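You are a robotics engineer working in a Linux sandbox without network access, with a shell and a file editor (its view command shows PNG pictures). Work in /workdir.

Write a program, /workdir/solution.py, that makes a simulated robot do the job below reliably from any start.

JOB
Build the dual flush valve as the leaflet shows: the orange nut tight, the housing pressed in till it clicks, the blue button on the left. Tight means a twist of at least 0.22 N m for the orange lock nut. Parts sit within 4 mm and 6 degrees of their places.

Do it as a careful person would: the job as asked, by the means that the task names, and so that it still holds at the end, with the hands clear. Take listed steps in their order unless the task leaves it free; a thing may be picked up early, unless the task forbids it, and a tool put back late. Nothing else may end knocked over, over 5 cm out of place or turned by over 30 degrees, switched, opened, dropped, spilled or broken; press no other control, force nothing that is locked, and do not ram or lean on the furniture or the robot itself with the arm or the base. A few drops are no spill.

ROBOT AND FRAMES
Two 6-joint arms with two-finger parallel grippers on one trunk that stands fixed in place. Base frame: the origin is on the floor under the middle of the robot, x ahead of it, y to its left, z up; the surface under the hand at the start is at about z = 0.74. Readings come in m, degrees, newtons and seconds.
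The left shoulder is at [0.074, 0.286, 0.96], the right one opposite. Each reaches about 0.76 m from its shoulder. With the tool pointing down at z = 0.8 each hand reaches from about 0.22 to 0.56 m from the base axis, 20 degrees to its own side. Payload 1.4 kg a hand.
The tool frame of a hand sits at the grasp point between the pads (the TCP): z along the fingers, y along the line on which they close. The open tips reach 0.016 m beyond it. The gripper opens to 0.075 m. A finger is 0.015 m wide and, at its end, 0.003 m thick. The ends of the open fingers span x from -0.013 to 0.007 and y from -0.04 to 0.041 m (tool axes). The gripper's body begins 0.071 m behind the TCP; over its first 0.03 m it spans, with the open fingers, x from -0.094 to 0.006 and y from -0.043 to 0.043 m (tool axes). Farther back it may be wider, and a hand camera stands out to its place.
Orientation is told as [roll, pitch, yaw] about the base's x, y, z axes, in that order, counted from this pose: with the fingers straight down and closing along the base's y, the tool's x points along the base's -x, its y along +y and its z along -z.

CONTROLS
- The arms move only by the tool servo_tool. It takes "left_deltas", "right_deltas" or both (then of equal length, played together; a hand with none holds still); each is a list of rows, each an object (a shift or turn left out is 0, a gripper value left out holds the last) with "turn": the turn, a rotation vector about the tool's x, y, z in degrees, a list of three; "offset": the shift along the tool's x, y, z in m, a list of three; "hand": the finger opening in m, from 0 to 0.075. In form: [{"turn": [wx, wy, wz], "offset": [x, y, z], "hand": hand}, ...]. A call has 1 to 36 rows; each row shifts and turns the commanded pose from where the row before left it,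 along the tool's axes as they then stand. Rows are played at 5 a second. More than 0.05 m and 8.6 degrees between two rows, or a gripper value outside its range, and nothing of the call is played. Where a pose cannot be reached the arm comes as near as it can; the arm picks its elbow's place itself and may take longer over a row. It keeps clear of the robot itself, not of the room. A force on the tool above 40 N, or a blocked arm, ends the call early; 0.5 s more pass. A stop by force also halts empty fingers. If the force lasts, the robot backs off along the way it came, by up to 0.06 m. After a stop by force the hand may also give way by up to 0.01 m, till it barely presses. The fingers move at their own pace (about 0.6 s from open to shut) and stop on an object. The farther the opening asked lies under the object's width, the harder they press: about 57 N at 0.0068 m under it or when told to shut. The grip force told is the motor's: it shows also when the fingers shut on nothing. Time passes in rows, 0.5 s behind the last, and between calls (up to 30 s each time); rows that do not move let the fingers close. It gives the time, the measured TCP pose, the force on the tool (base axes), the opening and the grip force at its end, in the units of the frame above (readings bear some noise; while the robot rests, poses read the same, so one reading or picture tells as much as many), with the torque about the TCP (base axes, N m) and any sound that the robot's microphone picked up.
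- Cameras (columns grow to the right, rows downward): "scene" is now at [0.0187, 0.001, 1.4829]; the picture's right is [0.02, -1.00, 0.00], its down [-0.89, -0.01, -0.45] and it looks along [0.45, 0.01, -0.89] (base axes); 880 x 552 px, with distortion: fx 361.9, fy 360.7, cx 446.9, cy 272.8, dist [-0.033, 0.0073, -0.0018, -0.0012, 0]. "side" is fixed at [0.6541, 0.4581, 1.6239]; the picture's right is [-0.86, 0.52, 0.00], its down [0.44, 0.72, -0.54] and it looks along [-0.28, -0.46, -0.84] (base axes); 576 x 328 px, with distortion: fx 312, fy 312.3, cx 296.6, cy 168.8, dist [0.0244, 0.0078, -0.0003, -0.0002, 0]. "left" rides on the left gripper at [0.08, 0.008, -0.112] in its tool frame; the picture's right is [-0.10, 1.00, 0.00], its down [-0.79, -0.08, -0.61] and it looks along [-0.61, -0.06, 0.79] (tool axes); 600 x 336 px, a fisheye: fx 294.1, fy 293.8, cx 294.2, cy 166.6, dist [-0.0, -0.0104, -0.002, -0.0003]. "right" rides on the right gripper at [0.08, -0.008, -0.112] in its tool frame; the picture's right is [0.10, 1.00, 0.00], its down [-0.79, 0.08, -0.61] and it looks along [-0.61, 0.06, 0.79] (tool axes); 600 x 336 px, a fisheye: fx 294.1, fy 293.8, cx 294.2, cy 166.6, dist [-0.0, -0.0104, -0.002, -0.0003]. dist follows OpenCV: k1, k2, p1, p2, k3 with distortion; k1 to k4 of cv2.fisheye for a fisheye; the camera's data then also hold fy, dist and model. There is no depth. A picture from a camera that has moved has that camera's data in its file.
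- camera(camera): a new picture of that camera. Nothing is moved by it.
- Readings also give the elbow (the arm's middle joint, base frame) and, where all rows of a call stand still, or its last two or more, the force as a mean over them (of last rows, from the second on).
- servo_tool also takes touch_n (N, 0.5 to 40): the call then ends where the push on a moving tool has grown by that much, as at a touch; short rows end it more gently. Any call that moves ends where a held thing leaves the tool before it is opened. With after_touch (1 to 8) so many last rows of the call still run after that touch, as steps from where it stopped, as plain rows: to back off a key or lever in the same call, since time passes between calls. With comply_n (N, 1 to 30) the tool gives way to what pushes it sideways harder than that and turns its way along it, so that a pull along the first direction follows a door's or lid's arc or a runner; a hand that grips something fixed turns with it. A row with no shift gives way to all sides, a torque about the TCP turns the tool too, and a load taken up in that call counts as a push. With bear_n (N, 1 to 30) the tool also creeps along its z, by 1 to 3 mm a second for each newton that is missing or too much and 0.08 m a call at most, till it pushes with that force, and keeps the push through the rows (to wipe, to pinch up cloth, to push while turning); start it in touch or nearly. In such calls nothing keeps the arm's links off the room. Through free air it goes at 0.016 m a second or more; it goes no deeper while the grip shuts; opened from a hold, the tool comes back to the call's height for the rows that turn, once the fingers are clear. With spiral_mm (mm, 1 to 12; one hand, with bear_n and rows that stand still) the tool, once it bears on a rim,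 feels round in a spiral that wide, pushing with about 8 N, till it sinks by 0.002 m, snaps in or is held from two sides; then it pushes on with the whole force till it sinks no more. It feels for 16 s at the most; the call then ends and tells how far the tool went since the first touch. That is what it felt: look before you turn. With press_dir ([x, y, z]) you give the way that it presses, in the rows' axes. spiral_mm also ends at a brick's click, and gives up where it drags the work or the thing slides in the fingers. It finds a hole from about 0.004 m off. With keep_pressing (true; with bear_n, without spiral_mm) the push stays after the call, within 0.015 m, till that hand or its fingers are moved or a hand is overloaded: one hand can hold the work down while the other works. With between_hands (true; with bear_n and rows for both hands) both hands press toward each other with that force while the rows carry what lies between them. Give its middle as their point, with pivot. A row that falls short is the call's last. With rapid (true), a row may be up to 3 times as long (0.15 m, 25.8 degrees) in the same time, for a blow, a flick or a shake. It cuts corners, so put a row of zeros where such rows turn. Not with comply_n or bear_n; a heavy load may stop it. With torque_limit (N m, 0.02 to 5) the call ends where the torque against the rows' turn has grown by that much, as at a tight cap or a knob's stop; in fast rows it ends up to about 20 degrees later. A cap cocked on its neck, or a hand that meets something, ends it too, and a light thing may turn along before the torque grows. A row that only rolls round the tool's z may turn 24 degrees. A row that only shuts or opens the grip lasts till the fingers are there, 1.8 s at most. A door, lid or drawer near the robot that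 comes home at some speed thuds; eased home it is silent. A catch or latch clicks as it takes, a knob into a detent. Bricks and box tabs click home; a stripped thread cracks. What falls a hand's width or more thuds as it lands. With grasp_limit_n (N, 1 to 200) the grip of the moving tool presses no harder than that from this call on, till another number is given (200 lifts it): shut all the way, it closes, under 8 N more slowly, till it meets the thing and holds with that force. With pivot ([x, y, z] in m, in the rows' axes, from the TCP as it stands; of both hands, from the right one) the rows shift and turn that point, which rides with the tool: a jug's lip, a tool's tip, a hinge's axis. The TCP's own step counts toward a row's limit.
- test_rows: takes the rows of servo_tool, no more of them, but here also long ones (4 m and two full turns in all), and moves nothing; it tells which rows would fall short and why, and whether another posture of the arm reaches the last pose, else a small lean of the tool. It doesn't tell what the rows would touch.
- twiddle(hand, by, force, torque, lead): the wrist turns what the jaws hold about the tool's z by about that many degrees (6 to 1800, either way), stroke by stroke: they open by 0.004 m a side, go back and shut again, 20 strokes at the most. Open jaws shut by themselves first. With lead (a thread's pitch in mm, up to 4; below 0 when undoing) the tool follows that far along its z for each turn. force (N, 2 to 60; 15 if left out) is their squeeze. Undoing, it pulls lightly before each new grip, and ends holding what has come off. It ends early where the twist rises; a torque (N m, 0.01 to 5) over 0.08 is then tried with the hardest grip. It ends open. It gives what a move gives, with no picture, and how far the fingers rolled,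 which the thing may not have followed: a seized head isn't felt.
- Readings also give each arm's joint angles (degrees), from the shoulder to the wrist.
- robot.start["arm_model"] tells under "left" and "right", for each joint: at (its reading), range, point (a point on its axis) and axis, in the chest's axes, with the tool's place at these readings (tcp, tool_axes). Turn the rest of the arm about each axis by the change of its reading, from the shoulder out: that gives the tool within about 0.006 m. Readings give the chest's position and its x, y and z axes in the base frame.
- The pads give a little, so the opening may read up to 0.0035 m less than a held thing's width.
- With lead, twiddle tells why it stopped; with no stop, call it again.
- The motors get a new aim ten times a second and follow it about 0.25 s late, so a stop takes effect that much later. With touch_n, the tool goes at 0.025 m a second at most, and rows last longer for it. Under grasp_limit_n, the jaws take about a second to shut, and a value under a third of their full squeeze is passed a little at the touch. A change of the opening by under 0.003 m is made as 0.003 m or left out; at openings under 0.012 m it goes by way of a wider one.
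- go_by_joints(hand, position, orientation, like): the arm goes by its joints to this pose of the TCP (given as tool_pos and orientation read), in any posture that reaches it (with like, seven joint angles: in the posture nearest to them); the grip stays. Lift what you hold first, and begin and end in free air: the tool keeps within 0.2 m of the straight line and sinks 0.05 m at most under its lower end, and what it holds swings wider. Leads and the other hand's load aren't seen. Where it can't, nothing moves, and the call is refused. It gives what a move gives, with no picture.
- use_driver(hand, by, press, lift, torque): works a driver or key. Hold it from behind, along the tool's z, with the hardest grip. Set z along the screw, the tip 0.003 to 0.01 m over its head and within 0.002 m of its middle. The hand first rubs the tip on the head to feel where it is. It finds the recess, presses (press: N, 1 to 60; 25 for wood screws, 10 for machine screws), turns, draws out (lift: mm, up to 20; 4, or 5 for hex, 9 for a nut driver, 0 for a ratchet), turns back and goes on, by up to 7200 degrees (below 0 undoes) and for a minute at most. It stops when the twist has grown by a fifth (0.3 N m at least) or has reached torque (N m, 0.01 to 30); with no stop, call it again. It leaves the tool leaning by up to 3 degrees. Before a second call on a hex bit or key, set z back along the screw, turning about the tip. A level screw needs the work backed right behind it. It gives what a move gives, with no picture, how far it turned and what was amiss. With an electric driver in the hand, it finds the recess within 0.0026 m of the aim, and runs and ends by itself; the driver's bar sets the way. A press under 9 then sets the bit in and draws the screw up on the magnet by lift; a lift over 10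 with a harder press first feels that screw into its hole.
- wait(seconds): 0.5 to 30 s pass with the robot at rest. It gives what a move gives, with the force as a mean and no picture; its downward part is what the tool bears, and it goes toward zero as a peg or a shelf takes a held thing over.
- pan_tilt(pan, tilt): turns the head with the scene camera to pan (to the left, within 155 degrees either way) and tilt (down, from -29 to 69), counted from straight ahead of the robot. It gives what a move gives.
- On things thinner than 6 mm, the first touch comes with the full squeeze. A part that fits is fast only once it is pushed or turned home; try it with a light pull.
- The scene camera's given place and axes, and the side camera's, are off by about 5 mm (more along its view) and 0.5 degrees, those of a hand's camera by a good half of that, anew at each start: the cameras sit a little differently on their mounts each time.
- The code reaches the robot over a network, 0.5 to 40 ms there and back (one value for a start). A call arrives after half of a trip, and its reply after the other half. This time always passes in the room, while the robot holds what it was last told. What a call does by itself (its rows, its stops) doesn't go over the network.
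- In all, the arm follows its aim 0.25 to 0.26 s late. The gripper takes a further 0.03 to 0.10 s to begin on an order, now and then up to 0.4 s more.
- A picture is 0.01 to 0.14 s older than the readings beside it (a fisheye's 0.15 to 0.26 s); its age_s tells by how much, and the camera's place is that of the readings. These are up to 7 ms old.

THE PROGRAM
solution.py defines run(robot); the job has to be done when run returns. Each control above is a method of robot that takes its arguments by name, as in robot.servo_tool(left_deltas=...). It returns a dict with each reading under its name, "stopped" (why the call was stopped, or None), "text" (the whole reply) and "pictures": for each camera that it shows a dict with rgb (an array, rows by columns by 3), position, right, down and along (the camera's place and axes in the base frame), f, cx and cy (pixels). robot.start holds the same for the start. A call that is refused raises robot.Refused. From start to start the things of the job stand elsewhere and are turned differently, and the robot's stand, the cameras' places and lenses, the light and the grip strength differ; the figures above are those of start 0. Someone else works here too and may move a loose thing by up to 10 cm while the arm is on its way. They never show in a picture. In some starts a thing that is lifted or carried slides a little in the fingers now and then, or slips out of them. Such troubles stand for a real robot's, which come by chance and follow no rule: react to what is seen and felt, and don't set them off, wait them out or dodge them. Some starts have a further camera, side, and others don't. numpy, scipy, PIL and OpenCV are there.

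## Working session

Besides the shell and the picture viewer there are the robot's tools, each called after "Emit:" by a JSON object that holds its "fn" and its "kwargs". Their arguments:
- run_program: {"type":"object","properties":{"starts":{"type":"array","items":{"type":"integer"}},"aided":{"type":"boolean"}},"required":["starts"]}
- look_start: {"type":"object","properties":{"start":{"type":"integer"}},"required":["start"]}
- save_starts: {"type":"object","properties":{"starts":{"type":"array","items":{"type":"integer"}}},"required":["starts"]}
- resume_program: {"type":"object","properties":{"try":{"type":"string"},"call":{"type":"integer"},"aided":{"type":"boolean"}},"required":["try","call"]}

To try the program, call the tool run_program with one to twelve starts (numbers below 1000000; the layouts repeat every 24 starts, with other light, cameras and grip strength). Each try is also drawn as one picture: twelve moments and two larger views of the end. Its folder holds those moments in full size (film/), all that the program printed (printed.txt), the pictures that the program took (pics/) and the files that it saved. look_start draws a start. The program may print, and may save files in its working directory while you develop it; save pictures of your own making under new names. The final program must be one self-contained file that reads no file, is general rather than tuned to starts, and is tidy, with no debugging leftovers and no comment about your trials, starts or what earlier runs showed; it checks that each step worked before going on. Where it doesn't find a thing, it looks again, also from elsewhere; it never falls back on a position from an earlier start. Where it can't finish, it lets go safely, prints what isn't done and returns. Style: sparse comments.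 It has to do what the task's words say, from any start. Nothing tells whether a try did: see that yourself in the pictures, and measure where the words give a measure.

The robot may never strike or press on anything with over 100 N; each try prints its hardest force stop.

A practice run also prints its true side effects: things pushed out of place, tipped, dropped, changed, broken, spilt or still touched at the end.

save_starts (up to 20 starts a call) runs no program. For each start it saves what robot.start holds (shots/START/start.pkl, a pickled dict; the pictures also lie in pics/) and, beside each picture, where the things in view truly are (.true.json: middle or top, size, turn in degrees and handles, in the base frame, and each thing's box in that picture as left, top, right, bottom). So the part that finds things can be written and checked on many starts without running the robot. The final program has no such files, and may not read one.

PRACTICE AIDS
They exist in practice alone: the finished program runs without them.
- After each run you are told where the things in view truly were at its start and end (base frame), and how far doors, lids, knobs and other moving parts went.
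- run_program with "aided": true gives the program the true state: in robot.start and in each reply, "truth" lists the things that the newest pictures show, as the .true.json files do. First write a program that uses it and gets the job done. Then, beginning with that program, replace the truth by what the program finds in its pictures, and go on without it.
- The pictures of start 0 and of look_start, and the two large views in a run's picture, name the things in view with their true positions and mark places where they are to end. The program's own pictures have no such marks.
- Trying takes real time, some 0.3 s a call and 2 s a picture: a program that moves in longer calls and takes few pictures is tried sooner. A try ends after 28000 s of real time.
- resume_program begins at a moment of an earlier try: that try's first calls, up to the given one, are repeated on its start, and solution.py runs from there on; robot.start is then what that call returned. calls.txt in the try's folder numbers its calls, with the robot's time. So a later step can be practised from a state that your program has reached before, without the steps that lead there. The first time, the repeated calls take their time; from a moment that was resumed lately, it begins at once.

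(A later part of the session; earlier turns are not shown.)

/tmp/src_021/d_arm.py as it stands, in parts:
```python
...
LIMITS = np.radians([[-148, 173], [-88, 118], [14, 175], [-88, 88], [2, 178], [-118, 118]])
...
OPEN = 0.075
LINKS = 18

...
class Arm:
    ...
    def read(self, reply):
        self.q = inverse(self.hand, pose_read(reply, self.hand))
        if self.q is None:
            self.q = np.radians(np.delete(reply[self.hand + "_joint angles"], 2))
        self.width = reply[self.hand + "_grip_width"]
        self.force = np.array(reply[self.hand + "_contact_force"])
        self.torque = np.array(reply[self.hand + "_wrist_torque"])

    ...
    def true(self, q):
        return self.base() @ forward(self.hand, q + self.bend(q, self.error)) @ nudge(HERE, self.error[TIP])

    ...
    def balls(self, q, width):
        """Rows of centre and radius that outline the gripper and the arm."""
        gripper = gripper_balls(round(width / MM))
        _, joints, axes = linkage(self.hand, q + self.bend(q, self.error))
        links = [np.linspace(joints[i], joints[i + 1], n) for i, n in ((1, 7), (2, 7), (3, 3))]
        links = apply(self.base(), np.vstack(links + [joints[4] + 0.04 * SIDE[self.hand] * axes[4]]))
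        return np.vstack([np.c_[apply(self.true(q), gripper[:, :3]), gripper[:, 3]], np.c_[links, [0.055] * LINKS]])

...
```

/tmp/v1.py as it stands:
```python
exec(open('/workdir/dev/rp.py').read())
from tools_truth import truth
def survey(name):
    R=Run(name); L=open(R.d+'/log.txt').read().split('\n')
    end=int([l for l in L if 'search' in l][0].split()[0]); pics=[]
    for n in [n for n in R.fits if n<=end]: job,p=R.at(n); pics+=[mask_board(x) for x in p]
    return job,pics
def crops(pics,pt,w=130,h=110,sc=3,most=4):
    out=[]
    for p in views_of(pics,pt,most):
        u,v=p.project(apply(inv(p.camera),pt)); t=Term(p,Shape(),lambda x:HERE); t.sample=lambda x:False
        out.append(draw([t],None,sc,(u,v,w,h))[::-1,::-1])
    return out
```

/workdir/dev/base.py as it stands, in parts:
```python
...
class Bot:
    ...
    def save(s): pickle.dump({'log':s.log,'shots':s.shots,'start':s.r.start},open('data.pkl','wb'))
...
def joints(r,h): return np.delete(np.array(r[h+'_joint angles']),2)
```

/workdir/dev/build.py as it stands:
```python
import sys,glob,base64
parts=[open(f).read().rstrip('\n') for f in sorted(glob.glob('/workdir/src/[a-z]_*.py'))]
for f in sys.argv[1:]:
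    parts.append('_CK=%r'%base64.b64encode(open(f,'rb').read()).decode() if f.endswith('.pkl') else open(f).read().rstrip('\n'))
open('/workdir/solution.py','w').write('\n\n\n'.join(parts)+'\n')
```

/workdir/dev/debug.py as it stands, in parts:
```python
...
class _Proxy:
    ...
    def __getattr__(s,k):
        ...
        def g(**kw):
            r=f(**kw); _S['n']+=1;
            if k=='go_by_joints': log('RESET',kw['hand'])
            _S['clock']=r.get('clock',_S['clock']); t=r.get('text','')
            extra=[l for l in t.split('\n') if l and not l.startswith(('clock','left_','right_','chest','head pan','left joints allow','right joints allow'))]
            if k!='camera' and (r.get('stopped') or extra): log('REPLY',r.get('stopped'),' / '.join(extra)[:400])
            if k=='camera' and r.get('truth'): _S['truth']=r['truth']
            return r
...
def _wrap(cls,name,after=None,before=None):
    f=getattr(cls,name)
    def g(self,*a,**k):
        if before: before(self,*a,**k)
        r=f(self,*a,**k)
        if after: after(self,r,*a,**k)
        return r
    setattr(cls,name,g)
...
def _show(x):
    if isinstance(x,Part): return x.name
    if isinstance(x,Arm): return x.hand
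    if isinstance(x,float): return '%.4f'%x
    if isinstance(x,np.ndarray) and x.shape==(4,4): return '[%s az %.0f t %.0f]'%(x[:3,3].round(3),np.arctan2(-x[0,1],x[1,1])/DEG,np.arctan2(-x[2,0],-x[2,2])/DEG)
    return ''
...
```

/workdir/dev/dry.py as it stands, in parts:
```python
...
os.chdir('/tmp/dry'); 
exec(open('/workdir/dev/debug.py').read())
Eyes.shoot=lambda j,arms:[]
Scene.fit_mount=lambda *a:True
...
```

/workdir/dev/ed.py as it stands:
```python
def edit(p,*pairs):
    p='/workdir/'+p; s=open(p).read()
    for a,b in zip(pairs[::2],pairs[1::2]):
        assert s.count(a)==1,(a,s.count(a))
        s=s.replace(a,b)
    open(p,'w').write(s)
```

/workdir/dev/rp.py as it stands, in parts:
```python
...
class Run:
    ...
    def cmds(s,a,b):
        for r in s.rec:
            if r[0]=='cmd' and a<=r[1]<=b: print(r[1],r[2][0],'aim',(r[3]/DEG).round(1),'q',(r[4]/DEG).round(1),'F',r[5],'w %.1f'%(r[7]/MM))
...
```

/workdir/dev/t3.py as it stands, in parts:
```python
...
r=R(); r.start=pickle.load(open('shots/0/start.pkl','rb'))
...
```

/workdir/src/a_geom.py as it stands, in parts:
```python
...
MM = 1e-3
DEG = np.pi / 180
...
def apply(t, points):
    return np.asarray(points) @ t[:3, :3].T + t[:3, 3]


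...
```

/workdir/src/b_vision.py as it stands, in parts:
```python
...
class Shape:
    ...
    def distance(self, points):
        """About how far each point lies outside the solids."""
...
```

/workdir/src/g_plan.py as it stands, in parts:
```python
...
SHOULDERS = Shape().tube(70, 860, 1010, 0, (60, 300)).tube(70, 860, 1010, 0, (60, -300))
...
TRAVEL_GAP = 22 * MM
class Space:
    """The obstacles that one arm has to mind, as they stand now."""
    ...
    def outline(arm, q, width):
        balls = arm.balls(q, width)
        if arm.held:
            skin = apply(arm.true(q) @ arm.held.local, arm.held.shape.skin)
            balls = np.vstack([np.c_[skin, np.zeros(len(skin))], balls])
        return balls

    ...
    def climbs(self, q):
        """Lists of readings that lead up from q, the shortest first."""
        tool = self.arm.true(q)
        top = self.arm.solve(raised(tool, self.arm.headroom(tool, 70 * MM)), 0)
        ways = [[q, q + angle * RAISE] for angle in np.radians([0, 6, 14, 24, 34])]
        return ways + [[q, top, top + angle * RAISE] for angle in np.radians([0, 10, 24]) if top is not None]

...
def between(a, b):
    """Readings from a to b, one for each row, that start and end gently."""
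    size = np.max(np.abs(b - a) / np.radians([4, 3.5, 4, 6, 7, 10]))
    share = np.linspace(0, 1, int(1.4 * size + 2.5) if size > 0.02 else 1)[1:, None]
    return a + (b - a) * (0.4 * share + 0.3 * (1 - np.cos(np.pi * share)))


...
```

```bash
cd /workdir; cat > /tmp/v7.py <<'EOF'
exec(open('/tmp/v4.py').read().split("if __name__")[0])
R=Run('021_start13'); job,pics=R.at(438); sc=job.scene; arm=sc.arms[1]
R.cmds(435,439)
sp=Space(sc,arm,True); balls=arm.balls(arm.q,OPEN)
names=['board','outlet']+[p.name for p in sc.parts if p.parent]+['table','trunk','walls','leaflet']
for (s,b,m),n in zip(sp.solids,names):
    d=s.distance(apply(b,balls[:,:3]))-balls[:,3]; i=d.argmin()
    if d[i]<.03: print(n,'%.1f'%(d[i]/MM),(apply(inv(arm.pose),balls[i,:3])/MM).round(0))
Image.fromarray(np.asarray(pics[0].data['rgb'])[::-1,::-1]).resize((1200,672)).save('/workdir/view/a.png')
EOF
python /tmp/v7.py
```

```text
435 r aim [ 54.   45.   85.2  34.1 127.   66.6] q [ 54.   44.9  85.3  34.  127.   66.5] F [0.4 0.6 0.5] w 75.1
436 r aim [ 54.   43.3  84.   35.7 127.   66.6] q [ 53.9  44.9  84.6  35.3 127.1  66.6] F [-0.2 -0.9 -2.6] w 75.1
437 r aim [ 35.4  41.5  92.5  23.6  53.6 -60.3] q [ 34.8  39.   94.3  34.2  56.1 -56.5] F [-13.8 -10.9   8.1] w 74.1
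439 r aim [ 36.   42.6  92.5  21.2  53.6 -60.6] q [ 34.8  39.2  94.1  34.3  56.  -56.8] F [-12.9 -13.8  12.4] w 74.1
outlet 0.6 [  7. -40.  16.]
red seal 13.4 [ -4. -39.  16.]
overflow tube 2.2 [-70. -37. -40.]
green float 7.7 [-27. -37.  -9.]
blue float 2.5 [-51. -37. -32.]
cage -2.5 [-51. -37. -32.]
orange nut 0.2 [ -9. -37.  10.]
trunk 13.7 [ 160.  335. -211.]
```

View /workdir/view/a.png

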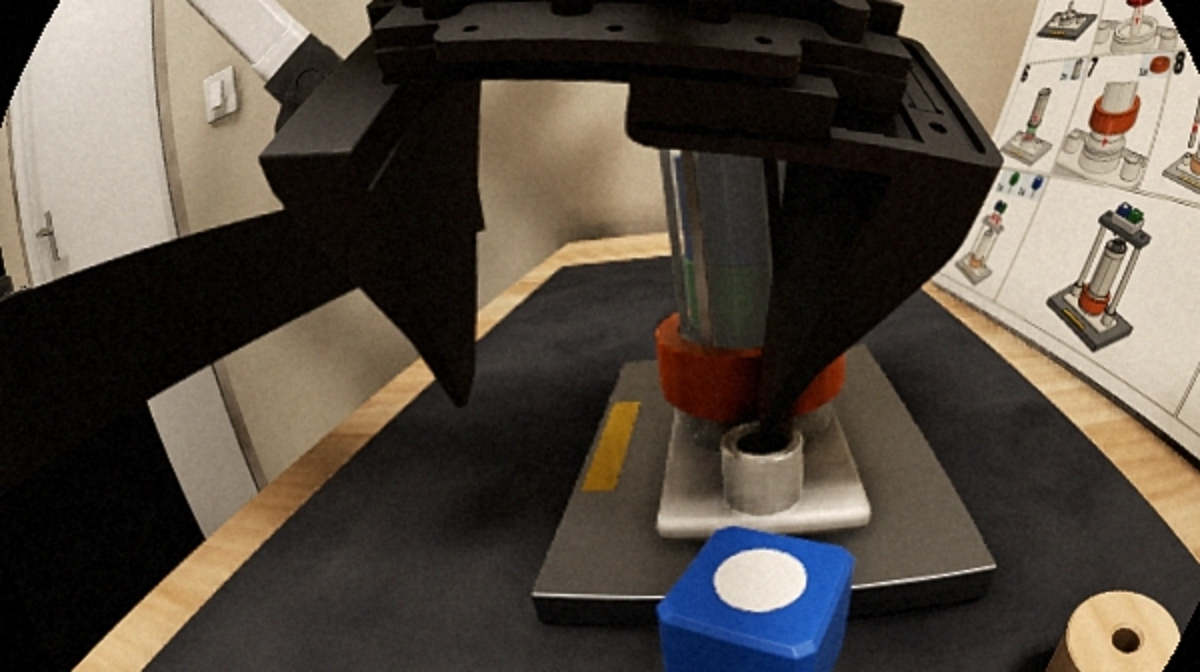

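```bash
cd /workdir; python - <<'EOF'
exec(open('dev/ed.py').read())
edit('dev/debug.py',"""            _S['clock']=r.get('clock',_S['clock']); t=r.get('text','')
""","""            _S['clock']=r.get('clock',_S['clock']); t=r.get('text','')
            if _S['clock']>3800: raise RuntimeError('time cap')
""","""            extra=[l for l in t.split('\\n') if l and not l.startswith(('clock',""","""            extra=[l for l in t.split('\\n') if l and not l.startswith(('stops so far','clock',""")
EOF
sed -i 's/^Eyes.shoot=lambda j,arms:\[\]/Eyes.shoot=lambda j,arms:[]/' dev/dry.py
(OMP_NUM_THREADS=1 timeout 560 python dev/dry.py 0 7 > /tmp/b.txt 2>&1 &  OMP_NUM_THREADS=1 timeout 560 python dev/dry.py 13 5 > /tmp/a.txt 2>&1; wait); cat /tmp/a.txt /tmp/b.txt; grep -h "TROUBLE\|Error" /tmp/dry/log{0,7,13,5}.txt | cut -c1-150 | head -20; python dev/build.py dev/debug.py; python -m pyflakes solution.py 2>&1 | head
```

```text
The red seal: no free way for the right arm.
The cage: no free way for the right arm.
The nut is tight: 5.68 N m beyond the idle twist.
The bridge: no free way for the left arm.
The button housing: no free way for the left arm.
The button housing: no free way for the left arm.
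The button housing: no free way for the left arm.
The button housing: no free way for the left arm.
The button housing: no free way for the left arm.
The button housing: no free way for the left arm.
The button housing: no free way for the left arm.
The button housing: no free way for the left arm.
The button housing: no free way for the left arm.
Stopped: the button housing could not be finished. Not done: button housing, blue button, green button.
13 calls 382 58s
The nut is tight: 6.10 N m beyond the idle twist.
The button housing: no free way for the left arm.
The button housing: no free way for the left arm.
The valve is built.
5 calls 477 49s
The nut is tight: 6.14 N m beyond the idle twist.
The bridge: no free way for the right arm.
The valve is built.
0 calls 458 48s
The nut is tight: 5.74 N m beyond the idle twist.
The bridge: it cannot be set in as it is held.
The bridge: no free way for the left arm.
The bridge: no free way for the left arm.
The valve is built.
7 calls 481 52s
   4    0s TROUBLE no free way for the right arm
 111    0s TROUBLE no free way for the right arm
 378    0s TROUBLE no free way for the right arm
 362    0s TROUBLE no free way for the left arm
 381    0s TROUBLE no free way for the left arm
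 382    0s TROUBLE no free way for the left arm
 372    0s TROUBLE it cannot be set in as it is held
 388    0s TROUBLE no free way for the left arm
 389    0s TROUBLE no free way for the left arm
 398    0s TROUBLE no free way for the left arm
 399    0s TROUBLE no free way for the left arm
 382    0s TROUBLE no free way for the left arm
 382    0s TROUBLE no free way for the left arm
 382    0s TROUBLE no free way for the left arm
 382    0s TROUBLE no free way for the left arm
 382    0s TROUBLE no free way for the left arm
 382    0s TROUBLE no free way for the left arm
 382    0s TROUBLE no free way for the left arm
 382    0s TROUBLE the button housing could not be finished
python3.13: No module named pyflakes
```

```bash
cd /workdir; cat > /tmp/why.py <<'EOF'
def why(space,q):
    arm=space.arm; balls=space.outline(arm,q,arm.width); names=['board','outlet']+[p.name for p in _S['job'].parts if p.parent and p.parent not in _S['job'].arms]+['table','trunk','walls','leaflet','unseen']
    d=[]
    for (s,b,m),n in zip(space.solids,names):
        x=s.distance(apply(b,balls[:,:3]))-balls[:,3]; d.append((round(x.min()/MM),n,int(x.argmin()-len(balls))))
    d.append((round((SHOULDERS.distance(balls[:-LINKS,:3])-balls[:-LINKS,3]).min()/MM),'shoulders',0))
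    ap=cdist(balls[::-2,:3],space.rival[::-2,:3])-balls[::-2,3,None]-space.rival[::-2,3]; d.append((round(ap.min()/MM-25),'rival',0))
    return min(d)
def _route(space,r,goal,margin=TRAVEL_GAP):
    if r is None and margin<TRAVEL_GAP:
        arm=space.arm; print('NOWAY',arm.hand,(arm.q/DEG).round(),(goal/DEG).round(),_show(arm.true(goal)),why(space,arm.q),why(space,goal))
        for i in (0,2,4):
            up,down=space.climbs(arm.q)[i],space.climbs(goal)[i]; c=np.clip(up+down[::-1],*(LIMITS.T+[[2*DEG],[-2*DEG]])); path=np.vstack([between(p,q) for p,q in zip(c,c[1:])])
            w=[why(space,q) for q in path]; k=min(range(len(w)),key=lambda k:w[k]); print('   ',i,k,len(w),w[k],(path[k]/DEG).round())
_wrap(Space,'route',_route)
EOF
sed 's#^Eyes.shoot=#exec(open("/tmp/why.py").read())\nEyes.shoot=#' dev/dry.py > /tmp/dry2.py; (OMP_NUM_THREADS=1 timeout 560 python /tmp/dry2.py 0 7 > /tmp/b.txt 2>&1 &  OMP_NUM_THREADS=1 timeout 560 python /tmp/dry2.py 13 > /tmp/a.txt 2>&1; wait); grep -v "^The" /tmp/a.txt | head -20; grep -v "^The" /tmp/b.txt | head -14
```

```text
NOWAY right [15. 12. 94. 74. 89. 15.] [59. 54. 47. 69. 89. -5.] [[0.31 0.12 0.88] az 64 t 10] (15, 'trunk', -18) (-66, 'rival', 0)
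    0 12 18 (-106, 'rival', 0) [50. 45. 57. 70. 89. -1.]
    2 22 32 (-120, 'rival', 0) [56. 37. 50. 83. 89. -4.]
    4 40 48 (-109, 'rival', 0) [59. 38. 47. 77. 89. -5.]
NOWAY right [15. 12. 94. 74. 89. 15.] [68. 61. 28. 71. 91.  2.] [[0.27 0.19 0.91] az 65 t 20] (15, 'trunk', -18) (-96, 'rival', 0)
    0 20 24 (-127, 'rival', 0) [64. 57. 33. 71. 91.  3.]
    2 34 38 (-100, 'rival', 0) [68. 55. 28. 77. 91.  2.]
    4 49 54 (-100, 'rival', 0) [68. 54. 28. 74. 91.  2.]
NOWAY left [-21. -35. 128.  44.  75. -15.] [58. 50. 58. 42. 92.  4.] [[ 0.35 -0.17  0.88] az -54 t 30] (15, 'trunk', -18) (-72, 'rival', 0)
    0 24 35 (-121, 'rival', 0) [40. 31. 74. 42. 88. -1.]
    2 37 49 (-113, 'rival', 0) [53. 31. 62. 56. 91.  3.]
    4 59 65 (-97, 'rival', 0) [58. 41. 58. 52. 92.  4.]
NOWAY left [-21. -35. 128.  44.  75. -15.] [ 61.  27. 103.  11.  56. -28.] [[ 0.23 -0.15  0.89] az -104 t 50] (15, 'trunk', -18) (-17, 'rival', 0)
    0 20 30 (-58, 'rival', 0) [ 41.  12. 109.  19.  60. -25.]
    2 36 44 (-66, 'rival', 0) [ 61.  13. 103.  25.  56. -28.]
    4 52 60 (-65, 'rival', 0) [ 61.  12. 103.  26.  56. -28.]
NOWAY left [-21. -35. 128.  44.  75. -15.] [ 61.  27. 103.  11.  56. -28.] [[ 0.23 -0.15  0.89] az -104 t 50] (15, 'trunk', -18) (-17, 'rival', 0)
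    0 20 30 (-60, 'rival', 0) [ 41.  12. 109.  19.  60. -25.]
    2 36 44 (-68, 'rival', 0) [ 61.  13. 103.  25.  56. -28.]
    4 52 60 (-67, 'rival', 0) [ 61.  12. 103.  26.  56. -28.]
NOWAY right [ -3.   0. 126.  46.  83. -40.] [ 40.  43.  48.  83.  82. -50.] [[ 0.41 -0.02  0.96] az 90 t 10] (15, 'trunk', -18) (-54, 'rival', 0)
    0 27 28 (-54, 'rival', 0) [ 40.  43.  48.  83.  82. -50.]
    2 33 42 (-74, 'rival', 0) [ 39.  29.  49.  86.  82. -50.]
    4 53 58 (-71, 'rival', 0) [ 40.  36.  48.  83.  82. -50.]
0 calls 458 41s
NOWAY left [ -7.  16. 109.  59.  61. -99.] [ 15.  47.  44.  82.  62. -74.] [[0.51 0.14 0.96] az -91 t 29] (-41, 'rival', 0) (-5, 'rival', 0)
    0 7 24 (-69, 'rival', 0) [ -1.  25.  91.  65.  62. -92.]
    2 16 38 (-71, 'rival', 0) [  2.  14.  84.  78.  62. -89.]
    4 3 54 (-52, 'rival', 0) [ -7.   9. 109.  64.  61. -99.]
NOWAY left [ -7.  16. 109.  59.  61. -99.] [ 15.  47.  44.  82.  62. -74.] [[0.51 0.14 0.96] az -91 t 29] (-41, 'rival', 0) (-5, 'rival', 0)
    0 7 24 (-69, 'rival', 0) [ -1.  25.  91.  65.  62. -92.]
    2 16 38 (-71, 'rival', 0) [  2.  14.  84.  78.  62. -89.]
    4 3 54 (-52, 'rival', 0) [ -7.   9. 109.  64.  61. -99.]
7 calls 481 47s
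```

```bash
cd /workdir; python - <<'EOF'
exec(open('dev/ed.py').read())
edit('src/d_arm.py','LINKS = 18','LINKS = 15','links = [np.linspace(joints[i], joints[i + 1], n) for i','links = [np.linspace(joints[i], joints[i + 1], n)[1:] for i')
EOF
(OMP_NUM_THREADS=1 timeout 570 python /tmp/dry2.py 0 7 3 17 18 19 20 > /tmp/b.txt 2>&1 &  OMP_NUM_THREADS=1 timeout 570 python /tmp/dry2.py 13 5 2 4 23 9 22 > /tmp/a.txt 2>&1; wait); grep -v "^The nut\|^The valve" /tmp/a.txt | head -30; grep -v "^The nut\|^The valve" /tmp/b.txt | head -30
```

```text
13 calls 497 21s
5 calls 515 20s
2 calls 507 21s
4 calls 510 22s
23 calls 502 24s
9 calls 501 23s
22 calls 513 25s
0 calls 502 21s
The bridge: it cannot be set in as it is held.
7 calls 507 26s
3 calls 502 22s
17 calls 506 21s
18 calls 515 22s
19 calls 506 23s
20 calls 523 23s
```

```bash
cd /workdir; python dev/build.py dev/debug.py; rm -rf /tmp/src_022; cp -r src /tmp/src_022
```

```text
(no output)
```

Emit:
{"fn": "run_program", "kwargs": {"starts": [27,29,31,37,41,42,24,26,44,47,28,43], "aided": true}}

```text
start 27: the program ran to its end; ended at 1926 s after 1020 calls; force stops 0; side effects: none; picture: runs/022_start27/film.png
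truly, at the start (base frame, m): red valve seal middle [0.264, 0.146, 0.756], turned -44.0 degrees; overflow tube middle [0.519, -0.165, 0.789], turned 166.0 degrees; green valve float middle [0.226, 0.298, 0.755], turned 117.0 degrees; blue valve float middle [0.379, 0.113, 0.764], turned 129.0 degrees; float cage middle [0.326, 0.348, 0.79], turned -113.0 degrees; bridge leg middle [0.475, -0.26, 0.817], turned -90.0 degrees; bridge leg middle [0.475, -0.32, 0.817], turned -90.0 degrees; valve bridge middle [0.307, -0.302, 0.754], turned -164.0 degrees; blue push button middle [0.522, -0.099, 0.773], turned 140.0 degrees; green push button middle [0.413, -0.196, 0.773], turned 119.0 degrees; orange lock nut middle [0.382, 0.2, 0.758], turned -140.0 degrees; button housing middle [0.265, -0.125, 0.761], turned 50.0 degrees; flush valve outlet middle [0.41, -0.02, 0.784], turned -90.0 degrees; black work board middle [0.39, -0.02, 0.757], turned -90.0 degrees; valve leaflet middle [0.678, -0.077, 0.873], turned -91.0 degrees
truly, at the end (base frame, m): red valve seal middle [0.41, -0.021, 0.787], turned -72.0 degrees; overflow tube middle [0.409, -0.02, 0.835], turned -169.0 degrees; green valve float middle [0.41, -0.02, 0.811], turned -154.0 degrees; blue valve float middle [0.409, -0.02, 0.836], turned 116.0 degrees; float cage middle [0.41, -0.02, 0.826], turned -172.0 degrees; bridge leg middle [0.41, 0.025, 0.836], turned -56.0 degrees; bridge leg middle [0.409, -0.065, 0.836], turned -45.0 degrees; valve bridge middle [0.409, -0.02, 0.895], turned -90.0 degrees; blue push button middle [0.409, -0.006, 0.903], turned 90.0 degrees; green push button middle [0.409, -0.034, 0.903], turned -179.0 degrees; orange lock nut middle [0.41, -0.02, 0.782], turned -175.0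 degrees; button housing middle [0.409, -0.02, 0.905], turned 90.0 degrees; flush valve outlet middle [0.41, -0.02, 0.784], turned -90.0 degrees; black work board middle [0.39, -0.02, 0.757], turned -90.0 degrees
The green float: there is no way to grip it.
The nut is tight: 0.43 N m beyond the idle twist.
The bridge: it is not in its place.
The valve is built.

start 29: the program ran to its end; ended at 2829 s after 1502 calls; force stops 1, the hardest at 64 N; side effects: none; picture: runs/022_start29/film.png
truly, at the start (base frame, m): red valve seal middle [0.584, 0.286, 0.756], turned 20.0 degrees; overflow tube middle [0.3, 0.218, 0.789], turned 177.0 degrees; green valve float middle [0.318, 0.349, 0.759], turned 29.0 degrees; blue valve float middle [0.389, 0.451, 0.764], turned 173.0 degrees; float cage middle [0.566, 0.115, 0.79], turned -116.0 degrees; bridge leg middle [0.525, -0.11, 0.817], turned -90.0 degrees; bridge leg middle [0.525, -0.17, 0.817], turned -90.0 degrees; valve bridge middle [0.582, -0.215, 0.754], turned -77.0 degrees; blue push button middle [0.488, 0.003, 0.773], turned 159.0 degrees; green push button middle [0.506, -0.06, 0.773], turned 88.0 degrees; orange lock nut middle [0.395, 0.273, 0.758], turned -2.0 degrees; button housing middle [0.276, -0.097, 0.752], turned -96.0 degrees; flush valve outlet middle [0.46, 0.13, 0.784], turned -90.0 degrees; black work board middle [0.44, 0.13, 0.757], turned -90.0 degrees
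truly, at the end (base frame, m): red valve seal middle [0.458, 0.135, 0.787], turned 36.0 degrees; overflow tube middle [0.457, 0.136, 0.835], turned 168.0 degrees; green valve float middle [0.457, 0.135, 0.811], turned -16.0 degrees; blue valve float middle [0.457, 0.135, 0.836], turned 113.0 degrees; float cage middle [0.458, 0.136, 0.826], turned -131.0 degrees; bridge leg middle [0.46, 0.182, 0.836], turned -81.0 degrees; bridge leg middle [0.463, 0.091, 0.836], turned -55.0 degrees; valve bridge middle [0.334, 0.156, 0.778], turned -160.0 degrees; blue push button middle [0.32, 0.15, 0.775], turned 110.0 degrees; green push button middle [0.351, 0.116, 0.773], turned -62.0 degrees; orange lock nut middle [0.457, 0.136, 0.782], turned -37.0 degrees; button housing middle [0.332, 0.155, 0.769], turned 20.0 degrees; flush valve outlet middle [0.457, 0.136, 0.784], turned -89.0 degrees; black work board middle [0.44, 0.132, 0.757], turned -90.0 degrees
The red seal: the fingers missed it.
The nut is tight: 0.51 N m beyond the idle twist.
The green button: it cannot be made out in the fingers.
The green button: it is not where it was.
The green button: it is not in its place.
The green button: there is no way to grip it.
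The green button: there is no way to grip it.
The green button: there is no way to grip it.
The green button: there is no way to grip it.
The green button: there is no way to grip it.
The green button: there is no way to grip it.
Stopped: the green button could not be finished. Not done: green button.

start 31: the program ran to its end; ended at 3802 s after 1666 calls; force stops 0; side effects: none; picture: runs/022_start31/film.png
truly, at the start (base frame, m): red valve seal middle [0.461, 0.44, 0.756], turned 55.0 degrees; overflow tube middle [0.379, 0.109, 0.789], turned 137.0 degrees; green valve float middle [0.466, 0.254, 0.759], turned 168.0 degrees; blue valve float middle [0.398, 0.469, 0.764], turned 50.0 degrees; float cage middle [0.572, 0.433, 0.79], turned -102.0 degrees; bridge leg middle [0.575, -0.11, 0.817], turned -90.0 degrees; bridge leg middle [0.575, -0.17, 0.817], turned -90.0 degrees; valve bridge middle [0.565, -0.268, 0.753], turned 117.0 degrees; blue push button middle [0.621, 0.024, 0.773], turned -113.0 degrees; green push button middle [0.489, -0.018, 0.773], turned 141.0 degrees; orange lock nut middle [0.389, 0.357, 0.758], turned -83.0 degrees; button housing middle [0.363, -0.116, 0.761], turned -22.0 degrees; flush valve outlet middle [0.51, 0.13, 0.784], turned -90.0 degrees; black work board middle [0.49, 0.13, 0.757], turned -90.0 degrees
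truly, at the end (base frame, m): red valve seal middle [0.51, 0.13, 0.787], turned 20.0 degrees; overflow tube middle [0.51, 0.131, 0.835], turned 153.0 degrees; green valve float middle [0.509, 0.131, 0.811], turned 154.0 degrees; blue valve float middle [0.509, 0.131, 0.836], turned 5.0 degrees; float cage middle [0.51, 0.13, 0.826], turned -134.0 degrees; bridge leg middle [0.51, 0.175, 0.836], turned -76.0 degrees; bridge leg middle [0.51, 0.085, 0.836], turned -59.0 degrees; valve bridge middle [0.51, 0.131, 0.895], turned -90.0 degrees; blue push button middle [0.696, 0.06, 0.764], turned -13.0 degrees; green push button middle [0.489, -0.018, 0.773], turned 141.0 degrees; orange lock nut middle [0.51, 0.13, 0.782], turned -122.0 degrees; button housing middle [0.51, 0.131, 0.905], turned 90.0 degrees; black work board middle [0.49, 0.13, 0.757], turned -90.0 degrees; flush valve outlet middle [0.51, 0.13, 0.784], turned -90.0 degrees
The nut is tight: 0.63 N m beyond the idle twist.
The blue button: the fingers missed it.
The blue button: it is not where it was.
The blue button: it was not found.
The blue button: it was not found.
The blue button: it was not found.
 self.command(aims, rest, **options)
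  File "solution.py", line 2156, in g
    r=f(self,*a,**k)
  File "solution.py", line 714, in command
    reply = self.robot.servo_tool(**{self.hand + "_deltas": rows[i:i + 36]}, **options)
  File "solution.py", line 2146, in g
    if _S['clock']>3800: raise RuntimeError('time cap')
                         ^^^^^^^^^^^^^^^^^^^^^^^^^^^^^^
RuntimeError: time cap

start 37: the program ran to its end; ended at 2916 s after 1623 calls; force stops 0; side effects: none; picture: runs/022_start37/film.png
truly, at the start (base frame, m): red valve seal middle [0.31, 0.117, 0.756], turned 79.0 degrees; overflow tube middle [0.244, 0.327, 0.789], turned -145.0 degrees; green valve float middle [0.394, 0.405, 0.759], turned -93.0 degrees; blue valve float middle [0.429, 0.224, 0.764], turned 49.0 degrees; float cage middle [0.267, 0.198, 0.79], turned -40.0 degrees; bridge leg middle [0.475, -0.21, 0.817], turned -90.0 degrees; bridge leg middle [0.475, -0.27, 0.817], turned -90.0 degrees; valve bridge middle [0.358, -0.177, 0.754], turned -54.0 degrees; blue push button middle [0.407, -0.078, 0.773], turned -114.0 degrees; green push button middle [0.471, -0.175, 0.773], turned -36.0 degrees; orange lock nut middle [0.46, 0.425, 0.758], turned -13.0 degrees; button housing middle [0.223, -0.163, 0.754], turned -104.0 degrees; flush valve outlet middle [0.41, 0.03, 0.784], turned -90.0 degrees; black work board middle [0.39, 0.03, 0.757], turned -90.0 degrees; valve leaflet middle [0.672, 0.071, 0.873], turned -85.0 degrees
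truly, at the end (base frame, m): red valve seal middle [0.41, 0.03, 0.787], turned 64.0 degrees; overflow tube middle [0.41, 0.03, 0.835], turned 154.0 degrees; green valve float middle [0.41, 0.03, 0.811], turned -155.0 degrees; blue valve float middle [0.41, 0.031, 0.836], turned 13.0 degrees; float cage middle [0.41, 0.031, 0.826], turned -60.0 degrees; bridge leg middle [0.405, 0.075, 0.836], turned -56.0 degrees; bridge leg middle [0.405, -0.015, 0.836], turned -56.0 degrees; valve bridge middle [0.4, 0.029, 0.895], turned -90.0 degrees; blue push button middle [0.399, 0.045, 0.899], turned -77.0 degrees; green push button middle [0.471, -0.175, 0.773], turned -36.0 degrees; orange lock nut middle [0.41, 0.03, 0.782], turned -96.0 degrees; button housing middle [0.335, 0.029, 0.763], turned 91.0 degrees; flush valve outlet middle [0.41, 0.03, 0.784], turned -90.0 degrees; black work board middle [0.39, 0.03, 0.757], turned -90.0 degrees
The nut is tight: 0.66 N m beyond the idle twist.
The button housing: there is no way to grip it.
The button housing: there is no way to grip it.
The button housing: the left arm was held up: no room.
The button housing: there is no way to grip it.
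The button housing: it cannot be set in as it is held.
The button housing: it is not in its place.
The button housing: it does not go in.
The blue button: it is not in its place.
The blue button: it is not in its place.
The blue button: it is not in its place.
The blue button: it is not in its place.
The blue button: it is not in its place.
The blue button: it is not in its place.
The blue button: it is not in its place.
The blue button: it is not in its place.
The blue button: it is not in its place.
Stopped: the blue button could not be finished. Not done: blue button, green button.

start 41: the program ran to its end; ended at 2541 s after 1125 calls; force stops 0; side effects: none; picture: runs/022_start41/film.png
truly, at the start (base frame, m): red valve seal middle [0.407, -0.153, 0.756], turned 3.0 degrees; overflow tube middle [0.475, 0.372, 0.752], turned 168.0 degrees; green valve float middle [0.467, 0.08, 0.759], turned 55.0 degrees; blue valve float middle [0.404, 0.284, 0.764], turned 57.0 degrees; float cage middle [0.317, 0.09, 0.786], turned 122.0 degrees; bridge leg middle [0.575, -0.31, 0.817], turned -90.0 degrees; bridge leg middle [0.575, -0.37, 0.817], turned -90.0 degrees; valve bridge middle [0.366, -0.019, 0.754], turned 108.0 degrees; blue push button middle [0.544, -0.173, 0.773], turned -160.0 degrees; green push button middle [0.633, -0.311, 0.773], turned -164.0 degrees; orange lock nut middle [0.482, 0.254, 0.758], turned -104.0 degrees; button housing middle [0.355, -0.272, 0.761], turned 12.0 degrees; black work board middle [0.49, -0.07, 0.757], turned -90.0 degrees; flush valve outlet middle [0.51, -0.07, 0.784], turned -90.0 degrees
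truly, at the end (base frame, m): red valve seal middle [0.51, -0.07, 0.787], turned 0.0 degrees; overflow tube middle [0.51, -0.07, 0.835], turned -137.0 degrees; green valve float middle [0.511, -0.07, 0.811], turned 48.0 degrees; blue valve float middle [0.511, -0.07, 0.836], turned 39.0 degrees; float cage middle [0.51, -0.071, 0.826], turned 108.0 degrees; bridge leg middle [0.507, -0.028, 0.836], turned -56.0 degrees; bridge leg middle [0.51, -0.115, 0.836], turned -57.0 degrees; valve bridge middle [0.563, -0.078, 0.766], turned 91.0 degrees; blue push button middle [0.573, -0.165, 0.76], turned -146.0 degrees; green push button middle [0.633, -0.311, 0.773], turned -164.0 degrees; orange lock nut middle [0.51, -0.07, 0.782], turned -155.0 degrees; button housing middle [0.355, -0.272, 0.761], turned 12.0 degrees; black work board middle [0.49, -0.07, 0.757], turned -90.0 degrees; flush valve outlet middle [0.51, -0.07, 0.784], turned -90.0 degrees
The overflow tube: it cannot be set in as it is held.
The nut is tight: 0.55 N m beyond the idle twist.
The bridge: it is not in its place.
The bridge: there is no way to grip it.
The bridge: there is no way to grip it.
The bridge: there is no way to grip it.
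The bridge: there is no way to grip it.
The bridge: there is no way to grip it.
The bridge: there is no way to grip it.
The bridge: there is no way to grip it.
The bridge: there is no way to grip it.
Stopped: the bridge could not be finished. Not done: bridge, button housing, blue button, green button.

start 42: the program ran to its end; ended at 2081 s after 1297 calls; force stops 0; side effects: none; picture: runs/022_start42/film.png
truly, at the start (base frame, m): red valve seal middle [0.476, 0.452, 0.756], turned -112.0 degrees; overflow tube middle [0.382, 0.293, 0.789], turned -56.0 degrees; green valve float middle [0.363, 0.121, 0.759], turned -154.0 degrees; blue valve float middle [0.349, 0.201, 0.764], turned 35.0 degrees; float cage middle [0.334, 0.395, 0.79], turned 26.0 degrees; bridge leg middle [0.525, -0.11, 0.817], turned -90.0 degrees; bridge leg middle [0.525, -0.17, 0.817], turned -90.0 degrees; valve bridge middle [0.537, -0.266, 0.753], turned 9.0 degrees; blue push button middle [0.525, -0.008, 0.773], turned 48.0 degrees; green push button middle [0.378, -0.025, 0.773], turned 57.0 degrees; orange lock nut middle [0.375, 0.483, 0.758], turned -7.0 degrees; button housing middle [0.31, -0.096, 0.761], turned 162.0 degrees; flush valve outlet middle [0.46, 0.13, 0.784], turned -90.0 degrees; black work board middle [0.44, 0.13, 0.757], turned -90.0 degrees
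truly, at the end (base frame, m): red valve seal middle [0.459, 0.131, 0.787], turned -163.0 degrees; overflow tube middle [0.459, 0.13, 0.835], turned -83.0 degrees; green valve float middle [0.459, 0.131, 0.811], turned -156.0 degrees; blue valve float middle [0.459, 0.131, 0.836], turned 20.0 degrees; float cage middle [0.46, 0.13, 0.826], turned -18.0 degrees; bridge leg middle [0.459, 0.175, 0.836], turned -59.0 degrees; bridge leg middle [0.459, 0.085, 0.836], turned -60.0 degrees; valve bridge middle [0.458, 0.13, 0.895], turned 90.0 degrees; blue push button middle [0.458, 0.144, 0.903], turned 91.0 degrees; green push button middle [0.459, 0.116, 0.903], turned 2.0 degrees; orange lock nut middle [0.459, 0.13, 0.782], turned -70.0 degrees; button housing middle [0.458, 0.13, 0.905], turned -89.0 degrees; flush valve outlet middle [0.459, 0.13, 0.784], turned -90.0 degrees; black work board middle [0.44, 0.13, 0.757], turned -90.0 degrees
The nut is tight: 0.48 N m beyond the idle twist.
The valve is built.

start 24: the program ran to its end; ended at 2211 s after 1337 calls; force stops 0; side effects: none; picture: runs/022_start24/film.png
truly, at the start (base frame, m): red valve seal middle [0.522, 0.217, 0.756], turned -24.0 degrees; overflow tube middle [0.288, -0.088, 0.789], turned -33.0 degrees; green valve float middle [0.549, 0.305, 0.756], turned -117.0 degrees; blue valve float middle [0.285, 0.018, 0.764], turned -11.0 degrees; float cage middle [0.465, 0.117, 0.79], turned 109.0 degrees; bridge leg middle [0.475, -0.26, 0.817], turned -90.0 degrees; bridge leg middle [0.475, -0.32, 0.817], turned -90.0 degrees; valve bridge middle [0.315, -0.318, 0.754], turned 38.0 degrees; blue push button middle [0.504, -0.145, 0.773], turned -117.0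 degrees; green push button middle [0.554, -0.257, 0.764], turned 40.0 degrees; orange lock nut middle [0.395, 0.221, 0.758], turned 107.0 degrees; button housing middle [0.336, -0.212, 0.761], turned 22.0 degrees; flush valve outlet middle [0.41, -0.02, 0.784], turned -90.0 degrees; black work board middle [0.39, -0.02, 0.757], turned -90.0 degrees; valve leaflet middle [0.71, -0.051, 0.873], turned -97.0 degrees
truly, at the end (base frame, m): red valve seal middle [0.41, -0.02, 0.787], turned -78.0 degrees; overflow tube middle [0.41, -0.02, 0.835], turned -9.0 degrees; green valve float middle [0.411, -0.021, 0.811], turned -154.0 degrees; blue valve float middle [0.41, -0.021, 0.836], turned 1.0 degrees; float cage middle [0.411, -0.02, 0.826], turned 94.0 degrees; bridge leg middle [0.411, 0.025, 0.836], turned -45.0 degrees; bridge leg middle [0.41, -0.065, 0.836], turned -61.0 degrees; valve bridge middle [0.41, -0.021, 0.895], turned 90.0 degrees; blue push button middle [0.41, -0.006, 0.903], turned 180.0 degrees; green push button middle [0.41, -0.034, 0.903], turned 90.0 degrees; orange lock nut middle [0.41, -0.02, 0.782], turned 87.0 degrees; button housing middle [0.41, -0.021, 0.905], turned 90.0 degrees; flush valve outlet middle [0.41, -0.02, 0.784], turned -90.0 degrees; black work board middle [0.39, -0.02, 0.757], turned -90.0 degrees
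The nut is tight: 0.53 N m beyond the idle twist.
The bridge: it is not where it was.
The valve is built.

start 26: the program ran to its end; ended at 2041 s after 1171 calls; force stops 0; side effects: none; picture: runs/022_start26/film.png
truly, at the start (base frame, m): red valve seal middle [0.413, -0.048, 0.756], turned -43.0 degrees; overflow tube middle [0.637, 0.251, 0.789], turned 30.0 degrees; green valve float middle [0.394, 0.227, 0.759], turned 167.0 degrees; blue valve float middle [0.396, 0.358, 0.764], turned 15.0 degrees; float cage middle [0.611, 0.143, 0.79], turned -128.0 degrees; bridge leg middle [0.575, -0.26, 0.817], turned -90.0 degrees; bridge leg middle [0.575, -0.32, 0.817], turned -90.0 degrees; valve bridge middle [0.365, 0.064, 0.754], turned -45.0 degrees; blue push button middle [0.514, -0.139, 0.773], turned 63.0 degrees; green push button middle [0.463, -0.193, 0.773], turned -34.0 degrees; orange lock nut middle [0.484, 0.376, 0.757], turned 51.0 degrees; button housing middle [0.388, -0.175, 0.761], turned -57.0 degrees; black work board middle [0.49, -0.02, 0.757], turned -90.0 degrees; flush valve outlet middle [0.51, -0.02, 0.784], turned -90.0 degrees
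truly, at the end (base frame, m): red valve seal middle [0.509, -0.019, 0.787], turned -31.0 degrees; overflow tube middle [0.508, -0.019, 0.835], turned 6.0 degrees; green valve float middle [0.509, -0.019, 0.811], turned 149.0 degrees; blue valve float middle [0.509, -0.019, 0.836], turned -31.0 degrees; float cage middle [0.51, -0.02, 0.826], turned -163.0 degrees; bridge leg middle [0.51, 0.025, 0.836], turned -58.0 degrees; bridge leg middle [0.508, -0.065, 0.836], turned -58.0 degrees; valve bridge middle [0.509, -0.02, 0.895], turned -91.0 degrees; blue push button middle [0.509, -0.006, 0.903], turned -1.0 degrees; green push button middle [0.509, -0.034, 0.903], turned -92.0 degrees; orange lock nut middle [0.509, -0.02, 0.782], turned -16.0 degrees; button housing middle [0.509, -0.02, 0.905], turned -91.0 degrees
The nut is tight: 0.56 N m beyond the idle twist.
The green button: it is not in its place.
The button housing: it cannot be made out in the fingers.
The button housing: it cannot be made out in the fingers.
The valve is built.

start 44: the program ran to its end; ended at 2223 s after 1228 calls; force stops 0; side effects: none; picture: runs/022_start44/film.png
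truly, at the start (base frame, m): red valve seal middle [0.633, 0.147, 0.756], turned 66.0 degrees; overflow tube middle [0.532, -0.185, 0.789], turned -55.0 degrees; green valve float middle [0.416, 0.043, 0.759], turned -29.0 degrees; blue valve float middle [0.324, 0.147, 0.76], turned 87.0 degrees; float cage middle [0.521, 0.134, 0.79], turned -104.0 degrees; bridge leg middle [0.575, -0.31, 0.817], turned -90.0 degrees; bridge leg middle [0.575, -0.37, 0.817], turned -90.0 degrees; valve bridge middle [0.395, -0.145, 0.754], turned -71.0 degrees; blue push button middle [0.575, -0.185, 0.773], turned -90.0 degrees; green push button middle [0.53, -0.348, 0.773], turned -22.0 degrees; orange lock nut middle [0.515, 0.257, 0.758], turned -2.0 degrees; button housing middle [0.355, -0.335, 0.761], turned 81.0 degrees; flush valve outlet middle [0.51, -0.07, 0.784], turned -90.0 degrees; black work board middle [0.49, -0.07, 0.757], turned -90.0 degrees
truly, at the end (base frame, m): red valve seal middle [0.511, -0.07, 0.787], turned -7.0 degrees; overflow tube middle [0.51, -0.07, 0.835], turned -43.0 degrees; green valve float middle [0.51, -0.07, 0.811], turned -41.0 degrees; blue valve float middle [0.51, -0.069, 0.836], turned 64.0 degrees; float cage middle [0.51, -0.07, 0.826], turned -136.0 degrees; bridge leg middle [0.51, -0.026, 0.836], turned -56.0 degrees; bridge leg middle [0.51, -0.116, 0.836], turned -56.0 degrees; valve bridge middle [0.51, -0.07, 0.895], turned -90.0 degrees; blue push button middle [0.51, -0.056, 0.903], turned -90.0 degrees; green push button middle [0.509, -0.084, 0.903], turned 90.0 degrees; orange lock nut middle [0.51, -0.07, 0.782], turned -41.0 degrees; button housing middle [0.51, -0.07, 0.905], turned 90.0 degrees; black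 work board middle [0.49, -0.07, 0.757], turned -90.0 degrees; flush valve outlet middle [0.51, -0.07, 0.784], turned -90.0 degrees
The red seal: the fingers missed it.
The red seal: the fingers missed it.
The red seal: it cannot be made out in the fingers.
The red seal: the fingers missed it.
The red seal: the fingers missed it.
The red seal: the fingers missed it.
The nut is tight: 0.55 N m beyond the idle twist.
The bridge: the left arm was held up: stopped in row 7 (left hand): the held thing left the tool; the commanded pose is now the measured one.
The blue button: it is not in its place.
The valve is built.

start 47: the program ran to its end; ended at 1744 s after 953 calls; force stops 0; side effects: none; picture: runs/022_start47/film.png
truly, at the start (base frame, m): red valve seal middle [0.313, 0.083, 0.756], turned -176.0 degrees; overflow tube middle [0.251, -0.096, 0.789], turned -37.0 degrees; green valve float middle [0.258, 0.214, 0.759], turned -37.0 degrees; blue valve float middle [0.224, 0.146, 0.76], turned -165.0 degrees; float cage middle [0.456, 0.209, 0.79], turned -23.0 degrees; bridge leg middle [0.475, -0.21, 0.817], turned -90.0 degrees; bridge leg middle [0.475, -0.27, 0.817], turned -90.0 degrees; valve bridge middle [0.484, -0.328, 0.754], turned -17.0 degrees; blue push button middle [0.529, -0.051, 0.773], turned 159.0 degrees; green push button middle [0.435, -0.114, 0.773], turned -109.0 degrees; orange lock nut middle [0.39, 0.352, 0.758], turned -37.0 degrees; button housing middle [0.308, -0.206, 0.761], turned 73.0 degrees; flush valve outlet middle [0.41, 0.03, 0.784], turned -90.0 degrees; black work board middle [0.39, 0.03, 0.757], turned -90.0 degrees; valve leaflet middle [0.683, 0.099, 0.873], turned -82.0 degrees
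truly, at the end (base frame, m): red valve seal middle [0.409, 0.03, 0.787], turned 173.0 degrees; overflow tube middle [0.409, 0.03, 0.835], turned -31.0 degrees; green valve float middle [0.409, 0.03, 0.811], turned -100.0 degrees; blue valve float middle [0.409, 0.03, 0.836], turned 76.0 degrees; float cage middle [0.41, 0.03, 0.826], turned -53.0 degrees; bridge leg middle [0.41, 0.075, 0.836], turned -58.0 degrees; bridge leg middle [0.41, -0.015, 0.836], turned -45.0 degrees; valve bridge middle [0.411, 0.03, 0.895], turned 90.0 degrees; blue push button middle [0.411, 0.043, 0.903], turned -180.0 degrees; green push button middle [0.411, 0.015, 0.903], turned -89.0 degrees; orange lock nut middle [0.41, 0.03, 0.782], turned -88.0 degrees; button housing middle [0.411, 0.03, 0.905], turned 90.0 degrees; flush valve outlet middle [0.41, 0.03, 0.784], turned -90.0 degrees; black work board middle [0.39, 0.03, 0.757], turned -90.0 degrees
The red seal: the right arm was held up: stopped in row 9 (right hand): the held thing left the tool; the commanded pose is now the measured one.
The green float: the right arm was held up: no room.
The nut is tight: 0.42 N m beyond the idle twist.
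The blue button: it is not in its place.
The valve is built.

start 28: the program ran to its end; ended at 2464 s after 1105 calls; force stops 0; side effects: none; picture: runs/022_start28/film.png
truly, at the start (base frame, m): red valve seal middle [0.378, -0.078, 0.756], turned -54.0 degrees; overflow tube middle [0.409, 0.145, 0.789], turned 104.0 degrees; green valve float middle [0.612, 0.227, 0.759], turned 170.0 degrees; blue valve float middle [0.476, 0.044, 0.764], turned -78.0 degrees; float cage middle [0.41, 0.263, 0.79], turned 2.0 degrees; bridge leg middle [0.575, -0.31, 0.817], turned -90.0 degrees; bridge leg middle [0.575, -0.37, 0.817], turned -90.0 degrees; valve bridge middle [0.482, -0.417, 0.754], turned -147.0 degrees; blue push button middle [0.462, -0.189, 0.773], turned 73.0 degrees; green push button middle [0.618, -0.256, 0.773], turned 11.0 degrees; orange lock nut middle [0.535, 0.226, 0.758], turned 77.0 degrees; button housing middle [0.361, -0.306, 0.761], turned 64.0 degrees; black work board middle [0.49, -0.07, 0.757], turned -90.0 degrees; flush valve outlet middle [0.51, -0.07, 0.784], turned -90.0 degrees
truly, at the end (base frame, m): red valve seal middle [0.51, -0.07, 0.787], turned -54.0 degrees; overflow tube middle [0.51, -0.07, 0.835], turned 89.0 degrees; green valve float middle [0.51, -0.069, 0.811], turned 124.0 degrees; blue valve float middle [0.51, -0.069, 0.836], turned -92.0 degrees; float cage middle [0.51, -0.069, 0.826], turned -54.0 degrees; bridge leg middle [0.511, -0.025, 0.836], turned -56.0 degrees; bridge leg middle [0.51, -0.115, 0.836], turned -41.0 degrees; valve bridge middle [0.578, -0.069, 0.761], turned -90.0 degrees; blue push button middle [0.462, -0.189, 0.773], turned 73.0 degrees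; green push button middle [0.618, -0.256, 0.773], turned 11.0 degrees; orange lock nut middle [0.51, -0.07, 0.782], turned 41.0 degrees; button housing middle [0.361, -0.306, 0.761], turned 64.0 degrees; black work board middle [0.49, -0.07, 0.757], turned -90.0 degrees; flush valve outlet middle [0.51, -0.07, 0.784], turned -90.0 degrees
The nut is tight: 0.43 N m beyond the idle twist.
The bridge: it is not in its place.
The bridge: there is no way to grip it.
The bridge: there is no way to grip it.
The bridge: there is no way to grip it.
The bridge: there is no way to grip it.
The bridge: there is no way to grip it.
The bridge: there is no way to grip it.
The bridge: there is no way to grip it.
The bridge: there is no way to grip it.
Stopped: the bridge could not be finished. Not done: bridge, button housing, blue button, green button.

start 43: the program ran to its end; ended at 2057 s after 1214 calls; force stops 0; side effects: none; picture: runs/022_start43/film.png
truly, at the start (base frame, m): red valve seal middle [0.365, -0.019, 0.756], turned -61.0 degrees; overflow tube middle [0.384, 0.289, 0.789], turned -106.0 degrees; green valve float middle [0.504, 0.27, 0.759], turned 139.0 degrees; blue valve float middle [0.622, 0.108, 0.764], turned 122.0 degrees; float cage middle [0.464, 0.407, 0.79], turned 143.0 degrees; bridge leg middle [0.575, -0.21, 0.817], turned -90.0 degrees; bridge leg middle [0.575, -0.27, 0.817], turned -90.0 degrees; valve bridge middle [0.507, 0.154, 0.754], turned -174.0 degrees; blue push button middle [0.6, -0.076, 0.773], turned -36.0 degrees; green push button middle [0.495, -0.127, 0.773], turned 153.0 degrees; orange lock nut middle [0.621, 0.333, 0.758], turned -27.0 degrees; button housing middle [0.381, -0.104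, 0.761], turned -13.0 degrees; flush valve outlet middle [0.51, 0.03, 0.784], turned -90.0 degrees; black work board middle [0.49, 0.03, 0.757], turned -90.0 degrees
truly, at the end (base frame, m): red valve seal middle [0.51, 0.03, 0.787], turned -45.0 degrees; overflow tube middle [0.509, 0.031, 0.835], turned -140.0 degrees; green valve float middle [0.51, 0.03, 0.811], turned 112.0 degrees; blue valve float middle [0.509, 0.031, 0.836], turned 111.0 degrees; float cage middle [0.51, 0.03, 0.826], turned 57.0 degrees; bridge leg middle [0.509, 0.076, 0.836], turned -56.0 degrees; bridge leg middle [0.509, -0.014, 0.836], turned -56.0 degrees; valve bridge middle [0.508, 0.03, 0.896], turned 89.0 degrees; blue push button middle [0.508, 0.044, 0.903], turned -91.0 degrees; green push button middle [0.508, 0.016, 0.903], turned 89.0 degrees; orange lock nut middle [0.509, 0.03, 0.782], turned -63.0 degrees; button housing middle [0.508, 0.03, 0.905], turned 89.0 degrees
The orange nut: the way is out of reach.
The orange nut: the way is out of reach.
The orange nut: the way is out of reach.
The nut is tight: 0.45 N m beyond the idle twist.
The green button: it is not in its place.
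The green button: the fingers missed it.
The valve is built.
```

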